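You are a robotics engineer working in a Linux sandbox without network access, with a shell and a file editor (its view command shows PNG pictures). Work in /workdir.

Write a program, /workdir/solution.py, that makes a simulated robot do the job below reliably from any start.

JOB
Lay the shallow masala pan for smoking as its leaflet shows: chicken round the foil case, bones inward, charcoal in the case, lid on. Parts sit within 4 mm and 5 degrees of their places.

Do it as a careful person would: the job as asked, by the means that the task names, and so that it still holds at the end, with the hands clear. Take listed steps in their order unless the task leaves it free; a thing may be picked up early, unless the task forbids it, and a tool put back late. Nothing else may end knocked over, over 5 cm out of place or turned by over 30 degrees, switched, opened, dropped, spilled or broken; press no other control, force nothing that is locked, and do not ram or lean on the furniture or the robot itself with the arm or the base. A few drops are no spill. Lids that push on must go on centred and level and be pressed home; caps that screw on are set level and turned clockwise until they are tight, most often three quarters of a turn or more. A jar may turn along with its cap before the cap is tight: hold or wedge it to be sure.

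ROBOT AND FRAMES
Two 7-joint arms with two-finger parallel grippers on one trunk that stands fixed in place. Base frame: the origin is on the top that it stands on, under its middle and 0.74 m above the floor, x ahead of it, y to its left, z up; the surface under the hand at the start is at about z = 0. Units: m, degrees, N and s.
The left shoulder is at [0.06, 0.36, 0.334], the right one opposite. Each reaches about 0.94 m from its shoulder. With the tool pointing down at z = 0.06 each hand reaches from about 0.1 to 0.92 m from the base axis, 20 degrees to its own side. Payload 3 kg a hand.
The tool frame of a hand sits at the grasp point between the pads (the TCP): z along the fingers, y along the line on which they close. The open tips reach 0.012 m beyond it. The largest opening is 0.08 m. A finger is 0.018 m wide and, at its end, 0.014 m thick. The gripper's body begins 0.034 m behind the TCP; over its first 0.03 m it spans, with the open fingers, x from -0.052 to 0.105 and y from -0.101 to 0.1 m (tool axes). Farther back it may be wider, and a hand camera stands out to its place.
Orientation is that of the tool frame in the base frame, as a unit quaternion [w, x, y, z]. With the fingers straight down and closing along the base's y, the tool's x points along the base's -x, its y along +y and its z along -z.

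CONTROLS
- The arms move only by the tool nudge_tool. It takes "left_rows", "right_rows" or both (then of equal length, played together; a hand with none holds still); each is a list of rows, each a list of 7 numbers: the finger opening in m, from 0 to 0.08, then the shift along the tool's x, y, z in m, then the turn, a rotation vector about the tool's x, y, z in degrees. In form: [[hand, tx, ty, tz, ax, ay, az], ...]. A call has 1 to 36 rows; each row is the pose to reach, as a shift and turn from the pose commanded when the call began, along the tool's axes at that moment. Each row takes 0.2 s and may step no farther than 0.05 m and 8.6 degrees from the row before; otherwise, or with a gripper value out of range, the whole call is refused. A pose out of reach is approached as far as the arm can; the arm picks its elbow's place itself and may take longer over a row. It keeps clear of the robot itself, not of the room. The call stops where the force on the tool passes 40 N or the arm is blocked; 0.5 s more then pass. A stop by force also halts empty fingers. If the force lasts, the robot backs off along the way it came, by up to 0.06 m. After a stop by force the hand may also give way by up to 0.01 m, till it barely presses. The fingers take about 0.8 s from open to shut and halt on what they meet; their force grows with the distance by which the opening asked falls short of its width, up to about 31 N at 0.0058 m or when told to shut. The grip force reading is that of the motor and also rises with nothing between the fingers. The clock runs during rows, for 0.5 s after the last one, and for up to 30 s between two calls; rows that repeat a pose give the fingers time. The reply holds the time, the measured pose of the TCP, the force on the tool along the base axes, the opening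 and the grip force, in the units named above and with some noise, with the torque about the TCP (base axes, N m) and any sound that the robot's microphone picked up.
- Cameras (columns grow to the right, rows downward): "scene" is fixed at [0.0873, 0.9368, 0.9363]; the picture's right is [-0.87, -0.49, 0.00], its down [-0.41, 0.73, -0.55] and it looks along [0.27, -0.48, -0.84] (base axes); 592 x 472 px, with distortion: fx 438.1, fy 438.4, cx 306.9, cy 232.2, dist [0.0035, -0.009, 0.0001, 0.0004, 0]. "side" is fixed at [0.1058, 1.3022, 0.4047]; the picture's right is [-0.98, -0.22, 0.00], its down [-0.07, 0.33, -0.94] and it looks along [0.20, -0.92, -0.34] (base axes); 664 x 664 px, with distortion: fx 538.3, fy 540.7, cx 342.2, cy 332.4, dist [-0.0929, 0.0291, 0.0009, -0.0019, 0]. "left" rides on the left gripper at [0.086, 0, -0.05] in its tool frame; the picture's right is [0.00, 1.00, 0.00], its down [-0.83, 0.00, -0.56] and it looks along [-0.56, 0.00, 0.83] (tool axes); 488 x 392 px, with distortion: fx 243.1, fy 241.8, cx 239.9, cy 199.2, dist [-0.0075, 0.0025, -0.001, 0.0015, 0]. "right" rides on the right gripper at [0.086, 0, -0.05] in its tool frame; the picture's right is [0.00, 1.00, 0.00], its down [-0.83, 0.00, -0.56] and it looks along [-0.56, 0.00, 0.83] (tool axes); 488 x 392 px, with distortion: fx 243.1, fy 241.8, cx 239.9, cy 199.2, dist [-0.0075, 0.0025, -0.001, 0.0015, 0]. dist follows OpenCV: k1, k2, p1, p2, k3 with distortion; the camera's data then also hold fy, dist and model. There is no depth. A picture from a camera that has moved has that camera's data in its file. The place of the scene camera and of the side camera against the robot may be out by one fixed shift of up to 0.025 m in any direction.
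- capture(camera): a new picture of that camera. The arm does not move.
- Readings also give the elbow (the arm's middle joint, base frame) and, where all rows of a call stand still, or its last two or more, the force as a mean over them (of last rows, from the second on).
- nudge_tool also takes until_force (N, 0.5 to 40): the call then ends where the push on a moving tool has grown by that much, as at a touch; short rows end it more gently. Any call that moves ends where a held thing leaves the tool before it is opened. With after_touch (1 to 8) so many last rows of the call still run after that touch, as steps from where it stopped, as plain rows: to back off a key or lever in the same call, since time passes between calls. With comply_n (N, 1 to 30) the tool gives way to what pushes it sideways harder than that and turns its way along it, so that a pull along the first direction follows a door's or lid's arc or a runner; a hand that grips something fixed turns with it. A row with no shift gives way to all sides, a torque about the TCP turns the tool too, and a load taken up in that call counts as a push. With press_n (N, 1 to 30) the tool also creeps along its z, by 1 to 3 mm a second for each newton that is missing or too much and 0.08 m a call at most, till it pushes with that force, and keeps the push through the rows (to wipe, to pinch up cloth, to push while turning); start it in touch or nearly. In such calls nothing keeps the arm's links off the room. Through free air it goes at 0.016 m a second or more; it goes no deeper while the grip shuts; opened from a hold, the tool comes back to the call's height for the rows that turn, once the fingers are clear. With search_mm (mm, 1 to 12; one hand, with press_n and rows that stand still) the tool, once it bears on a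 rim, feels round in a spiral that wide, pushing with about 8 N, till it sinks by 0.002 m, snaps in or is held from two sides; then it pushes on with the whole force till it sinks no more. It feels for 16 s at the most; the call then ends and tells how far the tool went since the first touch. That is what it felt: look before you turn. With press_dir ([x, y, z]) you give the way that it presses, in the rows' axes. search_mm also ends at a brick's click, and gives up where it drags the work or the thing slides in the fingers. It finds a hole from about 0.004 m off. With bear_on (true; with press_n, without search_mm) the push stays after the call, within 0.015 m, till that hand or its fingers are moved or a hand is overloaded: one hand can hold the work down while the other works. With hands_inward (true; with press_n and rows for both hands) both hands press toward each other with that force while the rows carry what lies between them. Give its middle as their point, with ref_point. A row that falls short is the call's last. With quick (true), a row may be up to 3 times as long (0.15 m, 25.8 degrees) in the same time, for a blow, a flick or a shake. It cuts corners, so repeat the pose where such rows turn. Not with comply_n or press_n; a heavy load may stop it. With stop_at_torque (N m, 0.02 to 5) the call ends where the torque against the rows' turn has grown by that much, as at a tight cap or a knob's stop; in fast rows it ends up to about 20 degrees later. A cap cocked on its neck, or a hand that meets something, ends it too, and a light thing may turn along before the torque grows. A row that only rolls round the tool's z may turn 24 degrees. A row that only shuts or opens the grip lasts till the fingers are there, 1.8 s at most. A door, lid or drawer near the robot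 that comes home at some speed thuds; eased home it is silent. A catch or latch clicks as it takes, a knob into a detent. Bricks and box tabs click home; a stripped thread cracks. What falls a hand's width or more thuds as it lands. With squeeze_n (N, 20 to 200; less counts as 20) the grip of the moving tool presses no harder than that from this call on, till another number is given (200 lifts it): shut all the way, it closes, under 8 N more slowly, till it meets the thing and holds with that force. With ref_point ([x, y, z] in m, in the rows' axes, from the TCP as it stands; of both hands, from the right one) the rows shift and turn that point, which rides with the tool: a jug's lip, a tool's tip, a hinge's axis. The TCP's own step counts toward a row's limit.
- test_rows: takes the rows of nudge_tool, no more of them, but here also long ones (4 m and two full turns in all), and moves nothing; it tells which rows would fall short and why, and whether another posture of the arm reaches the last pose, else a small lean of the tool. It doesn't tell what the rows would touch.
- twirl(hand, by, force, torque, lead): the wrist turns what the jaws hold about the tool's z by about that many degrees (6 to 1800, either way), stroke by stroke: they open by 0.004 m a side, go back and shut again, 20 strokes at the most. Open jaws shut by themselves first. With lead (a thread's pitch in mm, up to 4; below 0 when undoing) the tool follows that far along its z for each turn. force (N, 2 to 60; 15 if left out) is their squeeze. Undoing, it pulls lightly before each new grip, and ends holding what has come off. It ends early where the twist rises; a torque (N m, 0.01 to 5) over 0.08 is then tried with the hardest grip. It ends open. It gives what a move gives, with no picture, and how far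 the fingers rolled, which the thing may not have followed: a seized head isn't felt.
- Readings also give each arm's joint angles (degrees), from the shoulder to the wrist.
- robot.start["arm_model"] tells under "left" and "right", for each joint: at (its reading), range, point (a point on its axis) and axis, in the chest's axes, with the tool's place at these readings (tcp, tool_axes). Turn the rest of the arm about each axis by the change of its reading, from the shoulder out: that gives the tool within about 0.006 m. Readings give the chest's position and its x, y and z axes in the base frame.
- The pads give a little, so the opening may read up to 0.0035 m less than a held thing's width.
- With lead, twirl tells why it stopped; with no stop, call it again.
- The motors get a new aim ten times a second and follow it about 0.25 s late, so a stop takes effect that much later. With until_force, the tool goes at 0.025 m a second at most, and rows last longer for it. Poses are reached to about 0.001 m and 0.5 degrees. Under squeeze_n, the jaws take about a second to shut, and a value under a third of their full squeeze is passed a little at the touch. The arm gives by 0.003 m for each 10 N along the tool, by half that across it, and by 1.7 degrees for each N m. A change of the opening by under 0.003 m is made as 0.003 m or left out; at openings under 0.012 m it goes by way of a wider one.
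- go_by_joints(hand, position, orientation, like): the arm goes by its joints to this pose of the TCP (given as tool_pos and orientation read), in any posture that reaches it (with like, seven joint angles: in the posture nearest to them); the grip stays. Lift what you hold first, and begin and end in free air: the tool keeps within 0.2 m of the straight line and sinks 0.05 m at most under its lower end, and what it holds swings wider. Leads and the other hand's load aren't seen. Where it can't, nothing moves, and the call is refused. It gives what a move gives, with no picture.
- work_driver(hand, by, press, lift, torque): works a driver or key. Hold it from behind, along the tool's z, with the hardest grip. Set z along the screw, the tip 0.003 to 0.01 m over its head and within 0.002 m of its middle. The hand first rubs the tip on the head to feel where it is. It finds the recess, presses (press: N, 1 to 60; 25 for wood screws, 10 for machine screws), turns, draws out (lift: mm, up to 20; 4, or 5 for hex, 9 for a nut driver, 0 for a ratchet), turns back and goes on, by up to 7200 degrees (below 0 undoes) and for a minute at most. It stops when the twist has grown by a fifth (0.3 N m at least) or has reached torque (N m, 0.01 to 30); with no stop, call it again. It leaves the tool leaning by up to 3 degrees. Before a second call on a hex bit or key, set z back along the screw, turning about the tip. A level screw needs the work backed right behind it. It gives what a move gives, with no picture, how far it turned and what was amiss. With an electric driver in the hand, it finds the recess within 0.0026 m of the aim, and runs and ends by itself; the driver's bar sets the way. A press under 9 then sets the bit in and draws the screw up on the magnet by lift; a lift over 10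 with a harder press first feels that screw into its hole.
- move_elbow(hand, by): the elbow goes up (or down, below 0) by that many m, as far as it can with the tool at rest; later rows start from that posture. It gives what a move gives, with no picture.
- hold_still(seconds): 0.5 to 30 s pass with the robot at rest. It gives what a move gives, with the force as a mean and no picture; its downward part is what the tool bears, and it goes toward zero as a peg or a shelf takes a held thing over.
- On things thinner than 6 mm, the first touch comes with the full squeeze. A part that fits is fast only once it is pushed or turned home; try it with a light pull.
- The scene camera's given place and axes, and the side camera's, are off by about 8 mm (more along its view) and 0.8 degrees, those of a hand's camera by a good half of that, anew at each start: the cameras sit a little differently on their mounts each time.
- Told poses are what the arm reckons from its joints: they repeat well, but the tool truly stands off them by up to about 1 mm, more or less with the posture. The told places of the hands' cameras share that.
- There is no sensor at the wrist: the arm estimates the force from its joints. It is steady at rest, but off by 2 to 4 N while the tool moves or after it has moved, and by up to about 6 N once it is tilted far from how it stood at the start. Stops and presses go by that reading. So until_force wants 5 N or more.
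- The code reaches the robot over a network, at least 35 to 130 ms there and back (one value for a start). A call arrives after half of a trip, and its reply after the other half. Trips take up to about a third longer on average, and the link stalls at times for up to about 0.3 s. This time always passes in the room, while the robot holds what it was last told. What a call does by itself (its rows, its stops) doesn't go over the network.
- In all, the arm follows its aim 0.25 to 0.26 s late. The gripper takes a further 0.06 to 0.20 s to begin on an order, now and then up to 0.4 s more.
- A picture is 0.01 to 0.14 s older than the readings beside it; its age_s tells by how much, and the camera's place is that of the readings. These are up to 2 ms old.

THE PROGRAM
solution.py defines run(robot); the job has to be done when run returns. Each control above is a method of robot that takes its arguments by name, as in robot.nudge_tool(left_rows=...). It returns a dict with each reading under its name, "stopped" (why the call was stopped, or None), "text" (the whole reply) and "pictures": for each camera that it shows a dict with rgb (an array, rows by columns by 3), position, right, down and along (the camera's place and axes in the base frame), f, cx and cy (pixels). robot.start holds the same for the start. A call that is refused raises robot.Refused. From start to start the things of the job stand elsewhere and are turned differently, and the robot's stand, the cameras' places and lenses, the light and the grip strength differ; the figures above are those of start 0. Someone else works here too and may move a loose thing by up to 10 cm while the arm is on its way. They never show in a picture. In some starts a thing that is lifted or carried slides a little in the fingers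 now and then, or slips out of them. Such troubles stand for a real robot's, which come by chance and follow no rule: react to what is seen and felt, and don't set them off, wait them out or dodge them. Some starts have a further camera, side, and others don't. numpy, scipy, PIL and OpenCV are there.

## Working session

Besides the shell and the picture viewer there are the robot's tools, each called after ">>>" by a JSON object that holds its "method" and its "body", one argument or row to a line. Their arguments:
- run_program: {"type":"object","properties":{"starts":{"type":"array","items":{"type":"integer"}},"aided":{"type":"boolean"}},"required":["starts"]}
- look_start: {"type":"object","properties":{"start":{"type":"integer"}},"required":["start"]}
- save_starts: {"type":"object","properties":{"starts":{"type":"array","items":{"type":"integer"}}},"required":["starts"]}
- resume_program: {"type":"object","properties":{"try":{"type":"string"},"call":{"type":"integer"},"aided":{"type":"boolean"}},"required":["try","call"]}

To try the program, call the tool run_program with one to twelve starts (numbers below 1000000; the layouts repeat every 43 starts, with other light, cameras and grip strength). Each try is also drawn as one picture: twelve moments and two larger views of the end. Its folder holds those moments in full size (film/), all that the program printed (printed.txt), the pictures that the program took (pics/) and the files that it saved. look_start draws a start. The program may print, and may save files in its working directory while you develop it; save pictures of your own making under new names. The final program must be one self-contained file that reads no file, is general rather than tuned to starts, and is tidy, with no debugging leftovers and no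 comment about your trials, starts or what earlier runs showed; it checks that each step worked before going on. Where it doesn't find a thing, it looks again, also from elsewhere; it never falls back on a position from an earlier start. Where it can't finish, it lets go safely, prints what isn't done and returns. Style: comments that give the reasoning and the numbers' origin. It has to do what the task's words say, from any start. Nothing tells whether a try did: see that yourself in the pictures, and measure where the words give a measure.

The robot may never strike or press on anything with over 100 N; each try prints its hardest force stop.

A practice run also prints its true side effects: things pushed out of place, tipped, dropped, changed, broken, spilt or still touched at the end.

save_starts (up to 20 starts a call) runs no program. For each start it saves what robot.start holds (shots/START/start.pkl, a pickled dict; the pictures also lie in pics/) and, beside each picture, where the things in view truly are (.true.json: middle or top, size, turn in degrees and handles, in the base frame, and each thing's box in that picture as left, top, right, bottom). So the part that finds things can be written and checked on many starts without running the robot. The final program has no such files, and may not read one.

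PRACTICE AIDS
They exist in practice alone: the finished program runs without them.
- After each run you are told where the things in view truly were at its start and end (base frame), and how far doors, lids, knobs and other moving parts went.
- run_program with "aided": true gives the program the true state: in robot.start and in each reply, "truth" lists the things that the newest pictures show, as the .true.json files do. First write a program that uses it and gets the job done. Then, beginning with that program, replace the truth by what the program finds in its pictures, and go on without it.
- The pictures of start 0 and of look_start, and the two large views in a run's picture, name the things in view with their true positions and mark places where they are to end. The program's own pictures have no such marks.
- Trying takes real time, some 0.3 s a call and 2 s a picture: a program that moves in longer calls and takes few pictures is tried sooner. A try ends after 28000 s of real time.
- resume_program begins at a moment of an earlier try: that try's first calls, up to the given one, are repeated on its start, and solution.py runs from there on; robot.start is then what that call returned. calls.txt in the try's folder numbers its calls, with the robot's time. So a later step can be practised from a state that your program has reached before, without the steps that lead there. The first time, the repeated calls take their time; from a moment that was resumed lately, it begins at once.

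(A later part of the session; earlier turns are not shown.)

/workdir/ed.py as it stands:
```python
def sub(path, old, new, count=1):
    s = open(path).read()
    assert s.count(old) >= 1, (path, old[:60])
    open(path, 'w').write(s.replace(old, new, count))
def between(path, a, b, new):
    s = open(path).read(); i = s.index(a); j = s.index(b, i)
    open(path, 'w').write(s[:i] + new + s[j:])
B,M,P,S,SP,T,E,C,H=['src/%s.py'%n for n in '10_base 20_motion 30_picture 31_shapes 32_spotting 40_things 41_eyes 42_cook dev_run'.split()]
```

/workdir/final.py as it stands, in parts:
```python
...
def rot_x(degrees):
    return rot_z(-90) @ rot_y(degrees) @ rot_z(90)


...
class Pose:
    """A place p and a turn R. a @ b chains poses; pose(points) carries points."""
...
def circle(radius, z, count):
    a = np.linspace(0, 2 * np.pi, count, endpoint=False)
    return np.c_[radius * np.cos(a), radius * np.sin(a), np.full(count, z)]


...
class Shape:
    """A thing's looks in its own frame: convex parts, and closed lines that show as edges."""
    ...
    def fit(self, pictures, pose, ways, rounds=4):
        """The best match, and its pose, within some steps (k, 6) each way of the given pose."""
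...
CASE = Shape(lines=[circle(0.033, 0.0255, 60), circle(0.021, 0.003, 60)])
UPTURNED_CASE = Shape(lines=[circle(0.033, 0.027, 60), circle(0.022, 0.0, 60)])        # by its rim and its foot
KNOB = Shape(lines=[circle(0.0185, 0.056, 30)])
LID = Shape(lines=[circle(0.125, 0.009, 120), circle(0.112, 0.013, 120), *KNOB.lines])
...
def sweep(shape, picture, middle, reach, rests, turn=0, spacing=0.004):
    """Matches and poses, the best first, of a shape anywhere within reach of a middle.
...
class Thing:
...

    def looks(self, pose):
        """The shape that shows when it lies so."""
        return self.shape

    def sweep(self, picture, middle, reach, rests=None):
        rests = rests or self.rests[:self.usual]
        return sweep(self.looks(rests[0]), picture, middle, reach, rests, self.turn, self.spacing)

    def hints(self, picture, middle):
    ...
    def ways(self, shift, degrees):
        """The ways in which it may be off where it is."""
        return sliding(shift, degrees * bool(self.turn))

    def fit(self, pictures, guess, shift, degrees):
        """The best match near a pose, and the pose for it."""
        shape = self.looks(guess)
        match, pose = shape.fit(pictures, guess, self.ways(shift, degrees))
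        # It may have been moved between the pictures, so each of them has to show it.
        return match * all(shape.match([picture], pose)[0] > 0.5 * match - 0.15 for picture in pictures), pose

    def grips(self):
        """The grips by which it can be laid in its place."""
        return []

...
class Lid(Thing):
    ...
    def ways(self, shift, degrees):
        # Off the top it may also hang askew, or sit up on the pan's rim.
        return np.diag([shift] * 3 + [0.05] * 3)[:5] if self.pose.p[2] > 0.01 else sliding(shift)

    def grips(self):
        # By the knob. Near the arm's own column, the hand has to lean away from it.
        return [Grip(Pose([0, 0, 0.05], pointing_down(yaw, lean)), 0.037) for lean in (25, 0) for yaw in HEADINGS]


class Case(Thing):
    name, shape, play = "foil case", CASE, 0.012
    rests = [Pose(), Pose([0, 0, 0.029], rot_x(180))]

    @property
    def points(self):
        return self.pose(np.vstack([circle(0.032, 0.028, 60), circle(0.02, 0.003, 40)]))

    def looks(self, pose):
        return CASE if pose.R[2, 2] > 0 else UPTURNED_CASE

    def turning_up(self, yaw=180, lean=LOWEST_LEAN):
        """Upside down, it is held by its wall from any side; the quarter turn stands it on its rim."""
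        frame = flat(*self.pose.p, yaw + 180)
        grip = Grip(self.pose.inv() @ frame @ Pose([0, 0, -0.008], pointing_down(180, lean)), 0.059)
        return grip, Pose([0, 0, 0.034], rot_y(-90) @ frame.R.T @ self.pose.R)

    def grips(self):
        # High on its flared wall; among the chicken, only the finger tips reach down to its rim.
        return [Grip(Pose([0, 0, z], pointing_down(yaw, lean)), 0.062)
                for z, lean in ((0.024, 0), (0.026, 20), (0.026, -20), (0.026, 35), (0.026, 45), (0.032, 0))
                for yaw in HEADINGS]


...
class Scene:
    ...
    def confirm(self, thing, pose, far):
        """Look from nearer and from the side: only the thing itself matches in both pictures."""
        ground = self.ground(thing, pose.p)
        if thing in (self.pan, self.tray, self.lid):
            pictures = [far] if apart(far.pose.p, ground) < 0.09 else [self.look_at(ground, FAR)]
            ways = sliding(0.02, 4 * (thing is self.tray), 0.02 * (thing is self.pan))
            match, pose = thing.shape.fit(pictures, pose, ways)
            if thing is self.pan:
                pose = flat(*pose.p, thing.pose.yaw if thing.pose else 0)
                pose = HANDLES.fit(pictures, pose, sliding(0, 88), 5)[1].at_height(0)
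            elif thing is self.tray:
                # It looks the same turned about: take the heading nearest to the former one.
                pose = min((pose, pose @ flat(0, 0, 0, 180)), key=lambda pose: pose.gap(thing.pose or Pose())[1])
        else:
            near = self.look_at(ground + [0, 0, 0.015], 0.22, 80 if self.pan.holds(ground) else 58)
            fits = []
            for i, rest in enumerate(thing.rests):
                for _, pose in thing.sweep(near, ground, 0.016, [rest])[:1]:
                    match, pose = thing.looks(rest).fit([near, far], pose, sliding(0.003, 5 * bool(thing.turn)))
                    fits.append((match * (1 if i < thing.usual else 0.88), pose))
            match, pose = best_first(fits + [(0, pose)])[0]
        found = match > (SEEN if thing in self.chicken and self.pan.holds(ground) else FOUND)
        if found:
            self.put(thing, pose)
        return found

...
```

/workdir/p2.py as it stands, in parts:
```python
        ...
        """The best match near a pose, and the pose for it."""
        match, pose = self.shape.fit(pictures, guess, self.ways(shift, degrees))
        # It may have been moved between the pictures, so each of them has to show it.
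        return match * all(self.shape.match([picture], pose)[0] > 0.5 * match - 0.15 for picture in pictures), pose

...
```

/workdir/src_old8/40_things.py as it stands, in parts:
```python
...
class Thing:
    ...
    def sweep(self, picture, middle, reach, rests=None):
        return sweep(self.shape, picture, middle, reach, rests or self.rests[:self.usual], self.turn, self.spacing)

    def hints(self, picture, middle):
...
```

```bash
cd /workdir && sed -n 140,200p runs/070_start1348/dev.txt | cut -c1-210; echo; sed -n 165,235p runs/070_start1333/dev.txt | cut -c1-210
```

```text
116 183s    picture 19 find
117 185s       go_by [0.4347, 0.2098, 0.1935] [14, -5, 7, 145, 5, 52, 18] [2.7, 3.6, 0.3] 0.0797   
118 186s       go_by [0.4366, 0.1252, 0.1488] [19, 2, 13, 147, 1, 32, 31] [1.9, 1.0, -1.0] 0.0797   
119 187s       nudge [0.4366, 0.1255, 0.1488] [19, 2, 13, 147, 1, 32, 31] [1.8, 1.7, -0.9] 0.0797   
120 187s    picture 20 find/confirm
120 187s   confirm foil case True [0.58, 1.45, 1.21] [0.4736 0.1159 0.029 ] yaw 0.0 tilt 180 ERR -1.4 0.9 yaw 0.0 (true z 0.0150 tilt 180)
120 187s  !! LIES False [0.47 0.12 0.03]
120 187s LAY foil case
120 187s  !! TURN
120 187s  TAKE foil case [0.474 0.116 0.029] yaw 180 lean 54 width 0.059 cost 13
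121 188s       nudge [0.4366, 0.1255, 0.1487] [19, 2, 13, 147, 1, 32, 31] [1.9, 1.5, -0.9] 0.0727   
122 190s       go_by [0.4601, 0.1178, 0.1219] [16, 20, 12, 124, 7, 63, 25] [1.5, 1.8, 0.4] 0.0727   
123 191s       go_by [0.4735, 0.1161, 0.1212] [9, 38, 15, 101, 11, 92, 21] [1.8, 1.5, 3.0] 0.0727   
124 192s       nudge [0.4737, 0.1152, 0.1211] [9, 38, 15, 101, 12, 92, 21] [1.6, 2.5, 2.7] 0.0727   
126 192s    picture 21 approach
126 192s   see foil case [1.6]  [0.4734 0.1151 0.029 ] yaw 0.0 tilt 180 ERR -1.6 0.1 yaw 0.0 (true z 0.0150 tilt 180)
127 193s       nudge [0.4739, 0.1151, 0.0612] [10, 44, 14, 100, 10, 87, 19] [4.6, 2.0, 2.0] 0.0727   
128 193s    picture 22 approach
128 193s   see foil case [1.47]  [0.4734 0.1151 0.029 ] yaw 0.0 tilt 180 ERR -1.6 0.1 yaw 0.0 (true z 0.0150 tilt 180)
129 194s       nudge [0.4735, 0.1153, 0.0602] [10, 45, 14, 100, 10, 87, 20] [4.4, 1.6, 1.7] 0.0727   
130 196s       nudge [0.4729, 0.1154, 0.0288] [11, 48, 14, 98, 10, 85, 19] [2.2, 1.1, 1.4] 0.0727  {'until_force': 9} 
131 197s       nudge [0.4736, 0.1152, 0.0218] [11, 49, 14, 98, 10, 84, 19] [1.1, 1.0, 2.7] 0.0727  {'until_force': 7} 
132 199s       nudge [0.4737, 0.1148, 0.0223] [11, 49, 14, 98, 10, 84, 19] [0.5, 1.0, 9.5] 0.0545   
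133 201s       nudge [0.4727, 0.1154, 0.101] [10, 40, 15, 101, 11, 90, 21] [1.9, 1.8, 1.1] 0.042 STOPPED stopped in row 5 (left hand): the held thing left the tool; the commanded pose is now the measured one  
133 201s   !! take it has slipped out of the fingers match 1.47
133 201s   !! turn_over it has slipped out of the fingers match 1.47
134 202s       nudge [0.4725, 0.1154, 0.101] [10, 40, 15, 101, 11, 90, 21] [2.7, 2.1, 1.1] 0.051   
135 203s       nudge [0.4729, 0.1152, 0.1301] [9, 36, 15, 102, 12, 93, 21] [1.4, 3.7, 1.2] 0.051   
135 203s  FIND foil case
136 205s       go_by [0.4731, 0.1156, 0.2442] [2, 8, 26, 121, 8, 73, 24] [0.8, 2.4, 0.1] 0.051   
137 205s       nudge [0.4732, 0.1154, 0.2442] [2, 8, 26, 121, 8, 74, 24] [0.9, 2.5, -0.2] 0.051   
138 205s    picture 23 find
139 207s       go_by [0.5501, 0.0039, 0.1487] [12, 27, 25, 113, -14, 45, 44] [-0.4, 3.8, 2.2] 0.051   
140 208s       nudge [0.5496, 0.0047, 0.1481] [12, 26, 25, 114, -14, 44, 45] [-0.5, 2.2, 1.1] 0.051   
141 208s    picture 24 find/confirm
141 208s   confirm foil case False [0.51, 0.56, 0.54] [0.5823 0.0042 0.    ] yaw 0.0 tilt 0 ERR -0.7 -0.8 yaw 0.0 (true z 0.0270 tilt 74)
142 209s       go_by [0.4263, 0.0245, 0.1484] [12, 11, 30, 137, -7, 35, 47] [1.6, 1.6, -0.8] 0.051   
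143 210s       nudge [0.4266, 0.0245, 0.1493] [12, 11, 30, 137, -7, 36, 47] [2.0, 0.7, -0.8] 0.051   
144 210s    picture 25 find/confirm
144 210s   confirm foil case False [0.53, 0.36, 0.31] [0.4588 0.0243 0.    ] yaw 0.0 tilt 0 ERR -124.2 19.3 yaw 0.0 (true z 0.0270 tilt 74)
145 212s       go_by [0.412, -0.0679, 0.1484] [26, 19, 25, 125, -10, 39, 57] [1.6, 2.7, -0.4] 0.051   
146 212s       nudge [0.4122, -0.0675, 0.1485] [25, 19, 25, 126, -10, 39, 57] [1.5, 2.7, -0.4] 0.051   
147 212s    picture 26 find/confirm
147 212s   confirm foil case False [0.44, 0.41, 0.42] [ 0.4444 -0.0674  0.    ] yaw 0.0 tilt 0 ERR -138.6 -72.4 yaw 0.0 (true z 0.0270 tilt 74)
148 214s       go_by [0.5095, 0.0499, 0.2655] [21, 9, 15, 116, -6, 64, 41] [1.1, 1.4, -1.4] 0.051   
149 215s       go_by [0.5244, 0.1788, 0.4048] [13, -1, 9, 107, -2, 90, 25] [1.3, 0.3, 0.0] 0.051   
150 217s       go_by [0.4609, 0.3003, 0.5411] [14, -11, -7, 97, 2, 115, 9] [3.3, 1.4, -2.0] 0.051   
151 218s       nudge [0.4609, 0.3003, 0.5412] [14, -11, -6, 97, 2, 115, 9] [3.1, 1.7, -1.2] 0.051   
152 218s    picture 27 find/overviews
153 219s       go_by [0.5006, 0.5016, 0.496] [4, -3, -19, 95, -4, 109, -16] [3.2, 1.0, -0.3] 0.051   
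154 221s       go_by [0.4409, 0.7004, 0.4709] [10, 4, -48, 93, -10, 102, -39] [2.3, 2.5, -0.8] 0.051   
155 222s       nudge [0.4413, 0.6991, 0.4718] [10, 4, -48, 93, -11, 102, -39] [1.3, 1.2, -1.4] 0.051   
156 222s    picture 28 find/overviews
157 224s       go_by [0.5531, 0.505, 0.5617] [18, 3, -37, 79, 4, 109, -14] [2.5, 0.9, -0.4] 0.051   
158 226s       go_by [0.5526, 0.2776, 0.6607] [44, 4, -46, 65, 20, 116, 9] [2.9, 2.6, -2.9] 0.051   
159 227s       go_by [0.4396, -0.1001, 0.4707] [72, 22, -37, 71, 27, 108, 40] [0.9, 1.7, -0.5] 0.051   
160 229s       nudge [0.4426, -0.0996, 0.4718] [72, 23, -37, 70, 28, 109, 40] [0.4, 2.4, -2.6] 0.051   
161 229s    picture 29 find/overviews
162 231s       go_by [0.4276, -0.0904, 0.3589] [75, 17, -35, 94, 26, 90, 37] [1.3, 0.6, 1.0] 0.051   
163 232s       go_by [0.376, -0.0521, 0.2447] [78, 12, -33, 117, 24, 73, 33] [3.1, 1.9, -0.7] 0.051   
164 233s       nudge [0.3758, -0.0522, 0.2446] [78, 12, -33, 117, 24, 72, 34] [2.2, 1.9, -1.0] 0.051   

137 210s       go_by [0.3505, 0.4103, 0.1592] [5, -12, -14, 158, -7, 57, -3] [1.3, 0.2, 0.5] 0.0797   
138 211s       nudge [0.3512, 0.4108, 0.1591] [5, -12, -14, 158, -7, 57, -3] [0.7, 0.1, 0.3] 0.0797   
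139 211s    picture 25 find/confirm
139 211s   confirm foil case True [0.54, 1.65, 1.63] [0.3352 0.4038 0.037 ] yaw 0.0 tilt 180 ERR -0.8 -0.2 yaw 0.0 (true z 0.0230 tilt 180)
139 211s  !! LIES False [0.34 0.4  0.04]
139 211s LAY foil case
139 211s  !! TURN
139 211s  TAKE foil case [0.335 0.404 0.037] yaw -90 lean 54 width 0.059 cost 11
140 212s       nudge [0.3512, 0.4108, 0.159] [5, -12, -14, 158, -7, 57, -3] [0.8, -0.1, 0.0] 0.0729   
141 214s       go_by [0.3214, 0.3992, 0.1348] [0, -5, -22, 158, 21, 62, 7] [1.7, 0.0, 0.6] 0.0729   
142 215s       go_by [0.335, 0.4087, 0.1288] [-6, 1, -28, 159, 47, 67, 18] [0.6, -0.6, -0.1] 0.0729   
143 216s       nudge [0.3355, 0.4086, 0.1287] [-6, 1, -28, 158, 47, 67, 18] [0.6, -0.6, 0.0] 0.0729   
145 216s    picture 26 approach
145 216s   see foil case [1.76]  [0.3357 0.4033 0.037 ] yaw 0.0 tilt 180 ERR -0.3 -0.7 yaw 0.0 (true z 0.0230 tilt 180)
146 218s       nudge [0.3358, 0.4053, 0.069] [-6, 15, -25, 155, 57, 65, 8] [0.0, -0.4, 1.3] 0.0729   
147 218s    picture 27 approach
147 218s   see foil case [1.61]  [0.336  0.4031 0.037 ] yaw 0.0 tilt 180 ERR -0.0 -0.9 yaw 0.0 (true z 0.0230 tilt 180)
148 219s       nudge [0.3357, 0.4051, 0.0693] [-6, 15, -25, 155, 57, 65, 7] [0.5, -0.3, 1.2] 0.0729   
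149 221s       nudge [0.3364, 0.4031, 0.0369] [-6, 22, -22, 152, 62, 65, 3] [0.8, 0.3, 1.4] 0.0729  {'until_force': 9} 
150 222s       nudge [0.3349, 0.4035, 0.0294] [-7, 24, -22, 152, 63, 64, 1] [0.8, 0.2, 1.9] 0.0729  {'until_force': 7} 
151 224s       nudge [0.3347, 0.4032, 0.0297] [-7, 24, -22, 152, 63, 64, 1] [0.7, 0.2, 2.1] 0.0554   
152 225s       nudge [0.336, 0.4082, 0.1288] [-6, 1, -28, 159, 47, 67, 18] [0.9, 0.5, -0.1] 0.0554   
153 227s       go_by [0.3558, 0.3912, 0.1334] [17, 6, -40, 150, 36, 72, 30] [-0.2, 1.7, -1.2] 0.0554   
154 229s       go_by [0.3826, 0.381, 0.1493] [45, 12, -57, 141, 25, 78, 41] [0.5, -0.7, -1.9] 0.0554   
155 230s       go_by [0.509, 0.5662, 0.1638] [35, 26, -66, 128, 46, 62, 69] [-0.1, -0.3, 0.1] 0.0553   
156 232s       go_by [0.4924, 0.5371, 0.1744] [68, 33, -86, 142, 43, 43, 63] [1.3, -0.5, -0.6] 0.0553   
157 234s       go_by [0.483, 0.2617, 0.1594] [75, 14, -62, 136, 17, 57, 65] [1.6, 0.3, -0.5] 0.0533   
158 236s       go_by [0.6354, 0.3425, 0.2264] [62, 18, -63, 126, 44, 42, 75] [0.0, -0.8, -0.5] 0.0533   
159 238s       go_by [0.5919, 0.3354, 0.1528] [75, 39, -70, 129, 38, 43, 78] [2.8, -0.8, 1.2] 0.0531   
160 239s       go_by [0.5622, 0.3517, 0.1346] [86, 56, -73, 132, 28, 42, 84] [4.1, -0.2, -1.3] 0.0531   
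161 240s       nudge [0.5629, 0.3521, 0.1338] [86, 56, -73, 132, 28, 42, 85] [3.1, 0.1, -1.3] 0.0531   
163 241s       nudge [0.5618, 0.3523, 0.0739] [80, 59, -64, 131, 31, 37, 86] [2.2, 1.1, 0.5] 0.0531   
164 243s       nudge [0.5621, 0.3523, 0.0424] [77, 61, -59, 129, 33, 34, 87] [2.1, -0.6, 0.9] 0.0531  {'until_force': 9} 
165 244s       nudge [0.563, 0.3524, 0.0337] [76, 62, -58, 129, 33, 34, 87] [2.0, -0.3, 0.4] 0.0531  {'until_force': 7} 
166 246s       nudge [0.563, 0.3524, 0.0337] [76, 62, -58, 129, 33, 34, 87] [2.1, -0.4, 0.5] 0.0651   
167 247s       nudge [0.5617, 0.3519, 0.0748] [80, 59, -64, 131, 31, 37, 86] [2.2, -0.1, -1.7] 0.0651   
168 247s    picture 28 set_down/withdraw
169 248s       nudge [0.563, 0.3518, 0.1343] [85, 55, -72, 132, 26, 42, 85] [2.2, -0.1, -2.1] 0.0651   
170 248s    picture 29 set_down/withdraw
170 248s   !! see it is not where it was match -0.01
170 248s   !! set_down it is not where it was match -0.01
170 248s   !! turn_over it is not where it was match -0.01
170 248s  FIND foil case
171 250s       go_by [0.5642, 0.3471, 0.1459] [80, 49, -72, 127, 26, 52, 60] [1.2, -0.3, -1.3] 0.0651   
172 252s       go_by [0.5651, 0.3428, 0.1684] [75, 43, -72, 122, 26, 63, 33] [1.2, 0.8, -2.1] 0.0651   
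173 253s       go_by [0.5652, 0.3409, 0.2013] [70, 37, -72, 117, 25, 74, 7] [1.1, -0.4, -2.2] 0.0651   
174 254s       go_by [0.5632, 0.3441, 0.2444] [65, 32, -72, 112, 26, 84, -19] [1.1, 0.2, -2.6] 0.0651   
175 255s       nudge [0.5638, 0.3456, 0.2446] [65, 32, -72, 112, 26, 84, -19] [0.4, -0.3, -1.9] 0.0651   
176 255s    picture 30 find
177 257s       go_by [0.5544, 0.3313, 0.1921] [72, 26, -71, 126, 29, 62, -18] [0.7, 0.4, -0.6] 0.0651   
178 258s       go_by [0.5241, 0.3204, 0.1483] [79, 20, -72, 141, 31, 39, -17] [3.2, -1.2, 0.5] 0.0651   
179 259s       nudge [0.5254, 0.321, 0.1483] [78, 20, -71, 141, 32, 39, -18] [2.4, -1.3, 0.3] 0.0651   
180 259s    picture 31 find/confirm
180 259s   confirm foil case True [1.38, 0.57, 0.53] [0.5583 0.3211 0.    ] yaw 0.0 tilt 0 ERR 0.3 -0.9 yaw 0.0 (true z 0.0150 tilt 0)
180 259s  TAKE foil case [0.558 0.321 0.   ] yaw 135 lean 20 width 0.062 cost 3
181 263s       nudge [0.5255, 0.3213, 0.149] [78, 20, -71, 141, 31, 39, -18] [1.9, -1.5, 0.1] 0.0762   
182 265s       go_by [0.5463, 0.3212, 0.1443] [73, 27, -66, 133, 26, 47, -35] [0.9, -0.8, 0.5] 0.0762   
183 266s       go_by [0.5582, 0.3208, 0.1265] [68, 37, -62, 124, 25, 56, -55] [0.7, -0.8, -1.0] 0.0762   
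184 267s       nudge [0.5584, 0.3206, 0.1262] [68, 37, -62, 124, 25, 56, -55] [0.8, -0.6, -1.2] 0.0762   
186 267s    picture 32 approach
186 267s   see foil case [1.61]  [0.5575 0.3207 0.    ] yaw 0.0 tilt 0 ERR -0.5 -1.3 yaw 0.0 (true z 0.0150 tilt 0)
187 268s       nudge [0.5577, 0.3214, 0.0644] [62, 43, -53, 124, 30, 50, -56] [1.0, -0.5, -0.2] 0.0762   
188 268s    picture 33 approach
188 268s   see foil case [1.4]  [0.5579 0.3206 0.    ] yaw 0.0 tilt 0 ERR -0.1 -1.4 yaw 0.0 (true z 0.0150 tilt 0)
189 269s       nudge [0.5578, 0.3203, 0.0668] [62, 43, -53, 124, 29, 50, -56] [1.4, -0.2, -1.0] 0.0762   
190 271s       nudge [0.5575, 0.3213, 0.034] [59, 46, -49, 122, 32, 48, -57] [1.5, -1.1, 1.6] 0.0762  {'until_force': 9} 
191 272s       nudge [0.5578, 0.32, 0.026] [58, 47, -48, 122, 33, 47, -57] [1.8, -1.1, 1.6] 0.0762  {'until_force': 7} 
192 274s       nudge [0.5578, 0.32, 0.0261] [58, 47, -48, 122, 33, 47, -57] [1.9, -1.2, 1.7] 0.0619   
193 276s       nudge [0.5582, 0.32, 0.1267] [68, 37, -62, 125, 25, 56, -54] [1.4, 0.5, -1.4] 0.0619   
193 276s  SET foil case [0.    0.    0.008] 45
194 278s       go_by [0.3355, 0.4564, 0.1345] [91, 45, -97, 159, 45, 62, -51] [2.4, -0.3, -0.2] 0.0619   
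```

```bash
cd /workdir && cp -r src src_old9_upturned && cp src_old8/42_cook.py src/42_cook.py && python3 - <<'EOF'
from ed import *
sub(S, "UPTURNED_CASE = Shape(lines=[circle(0.033, 0.027, 60), circle(0.022, 0.0, 60)])        # by its rim and its foot\n", "")
sub(T, '''    def looks(self, pose):
        """The shape that shows when it lies so."""
        return self.shape

''', "")
sub(T, '''        rests = rests or self.rests[:self.usual]
        return sweep(self.looks(rests[0]), picture, middle, reach, rests, self.turn, self.spacing)
''', '''        return sweep(self.shape, picture, middle, reach, rests or self.rests[:self.usual], self.turn, self.spacing)
''')
sub(T, '''        shape = self.looks(guess)
        match, pose = shape.fit(pictures, guess, self.ways(shift, degrees))
''', '''        match, pose = self.shape.fit(pictures, guess, self.ways(shift, degrees))
''')
sub(T, "return match * all(shape.match(", "return match * all(self.shape.match(")
sub(T, "    rests = [Pose(), Pose([0, 0, 0.029], rot_x(180))]\n", "")
s = open(T).read()
a = s.index("    def looks(self, pose):\n        return CASE"); b = s.index("    def grips(self):\n        # High on its flared")
open(T, 'w').write(s[:a] + s[b:])
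sub(E, "thing.looks(rest).fit(", "thing.shape.fit(")
EOF
for f in 10_base 20_motion 30_picture 31_shapes 32_spotting 40_things 41_eyes 42_cook; do diff src_old8/$f.py src/$f.py; done; ./build.sh; awk 'length>120' final.py | wc -l; cat fe.py; cat sm.sh; cat ends.py
```

```text
74,76c74,76
< def mount_and_middle(pictures, middle):
<     """The camera's mount and the pan's middle, from pictures of the rim taken from several sides."""
<     unknowns = np.r_[np.zeros(6), middle[:2]]
---
> def mount_and_middle(near, far, middle):
>     """The camera's mount and the pan's middle, from near and far pictures of the rim."""
>     pictures, unknowns = near + far, np.r_[np.zeros(6), middle[:2]]
89c89,90
<     if np.median(np.abs(result.fun)) > 0.5:
---
>     # A near picture shows over a third of the rim, and the arm's own error leaves a misfit of up to 0.5.
>     if min(map(len, rays[:len(near)])) < 25 or np.median(np.abs(result.fun)) > 0.8:
7a8
> LOWEST_LEAN = 54        # any farther, and the hand's cable plug would meet the surface
74c75
<                 for z, leans in ((0.0185, (0, 20, -20, 35, -35, 50, -50)), (0.0235, (45, -45))) for lean in leans
---
>                 for z, leans in ((0.0185, (0, 20, -20, 35, 50)), (0.0235, (45,))) for lean in leans
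86c87
<         tool = frame @ Pose([length - 0.006, 0, height - 0.0055], pointing_down(180, 54))
---
>         tool = frame @ Pose([length - 0.006, 0, height - 0.0055], pointing_down(180, LOWEST_LEAN))
6a7,10
> # Heading, how far out from the pan's middle the camera is aimed, distance and elevation. Views aslant
> # and from over the rim's edge are both needed: in one kind alone, a turn of the camera passes for a shift.
> ASLANT, STEEP = (-0.03, 0.25, 63), (0.12, 0.15, 98)
> RIM_VIEWS = ((180, *ASLANT), (90, *ASLANT), (90, *STEEP), (210, *STEEP), (270, *ASLANT), (330, *STEEP))
122,124c126,128
<                 pictures = [self.look_at(self.pan.pose.p + rot_z(yaw) @ [-0.03, 0, RIM_HEIGHT], 0.25, 63,
<                                          (yaw, yaw + 25, yaw - 25)) for yaw in (180, 90, 270)]
<                 self.mount, middle = mount_and_middle(pictures + overviews[:1], self.pan.pose.p)
---
>                 pictures = [self.look_at(self.pan.pose.p + rot_z(yaw) @ [out, 0, RIM_HEIGHT], distance, elevation,
>                                          (yaw, yaw + 25, yaw - 25)) for yaw, out, distance, elevation in RIM_VIEWS]
>                 self.mount, middle = mount_and_middle(pictures, overviews, self.pan.pose.p)
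223,225d226
<         elif np.linalg.norm(sight) < 0.16:
<             # The camera is calibrated at 0.25; at the fingers' distance, things show 1 mm too near to it.
<             pose = pose.shifted(-0.001 * along)
1842 solution.py
0
"""fe.py RUN: errors at the end, from the truth beside the last pictures"""
import pickle,glob,sys,numpy as np
def rz(a): a=np.radians(a); return np.array([[np.cos(a),-np.sin(a)],[np.sin(a),np.cos(a)]])
def judge(T):
    pan=[t for t in T if 'masala' in t['name']][0]; y0=(pan['yaw']+90)%180-90; o=[]
    for t in T:
        n=t['name']; p=rz(-y0)@(np.array(t['centre'][:2])-pan['centre'][:2])*1000; yaw=t['yaw']-y0
        if 'drumstick' in n or 'thigh' in n:
            r,A=(75.7,(10,50,130,170,250,290)) if 'drum' in n else (84.3,(90,210,330))
            a=min(A,key=lambda a:np.linalg.norm(p-rz(a)@[r,0])); o.append((n.split()[1][:4],np.linalg.norm(p-rz(a)@[r,0]),abs((yaw-a+180)%360-180),t.get('tilt',0)))
        elif 'charcoal' in n: o.append(('coal',np.linalg.norm(p),abs((yaw+180)%360-180),t.get('tilt',0)))
        elif 'foil' in n or 'pan lid' in n: o.append((n.split()[-1],np.linalg.norm(p),0,t.get('tilt',0)))
    w=max(o,key=lambda x:x[1]); v=max(o,key=lambda x:x[2]); u=max(o,key=lambda x:x[3])
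    return '%d things; worst %s %.1f mm, %s %.0f deg, %s tilt %.0f'%(len(o),w[0],w[1],v[0],v[2],u[0],u[3])
if __name__=='__main__':
  for d in sorted(glob.glob('runs/%s*'%sys.argv[1])):
    L=pickle.load(open(d+'/log.pkl','rb')); T=max((L[-1][1].get('truth',[]),L[-2][1].get('truth',[])),key=lambda T:sum(any(k in t['name'] for k in('marinated','charcoal','foil','pan')) for t in T))
    print(d[5:],judge(T))
#!/bin/bash
# sm.sh RUN : one line per laid thing, and troubles
for d in runs/$1*; do echo "== $d $(tail -1 $d/dev.txt)"; sed 's/np.float64//g' $d/dev.txt | grep -E "LAID|!!|FIND|passed its limit" | grep -v '!! advance' | awk -v s="$(grep SURVEYED $d/dev.txt | cut -d' ' -f1)" '$1>s || /!!/' | sed -E 's/ [0-9]+s +/ /; s/seen \[ *([^ ]+) +([^ ]+) +[^ ]+ *\] \[ *[^ ]+ +[^ ]+ +([^ ]+) *\]/s(\1 \2 \3)/; s/TRUE \[ *([^ ]+) +([^ ]+) +[^ ]+ *\] yaw ([^ ]+) tilt ([0-9]+)/T(\1 \2 \3 t\4)/; s/LAID //; s/drumstick/dr/; s/nudge.*STOPPED.*/40N/' | cut -c1-90 | paste -sd'|' ; done
"""ends.py < text: one line a try: start | pan x y yaw | d x y yaw ... | c ... | case x y | coal x y yaw | lid x y  (mm)"""
import sys,numpy as np
from fe import judge
N={'p':'shallow masala pan','d':'marinated drumstick','c':'marinated thigh chunk','f':'pleated foil case','k':'charcoal chunk','l':'domed pan lid'}
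for line in sys.stdin:
    a=line.split('|'); T=[]
    for t in a[1:]:
        t=t.split(); v=list(map(float,t[1:]))+[0]
        T.append(dict(name=N[t[0]],centre=[v[0]/1000,v[1]/1000],yaw=v[2]))
    print(a[0],judge(T))
```

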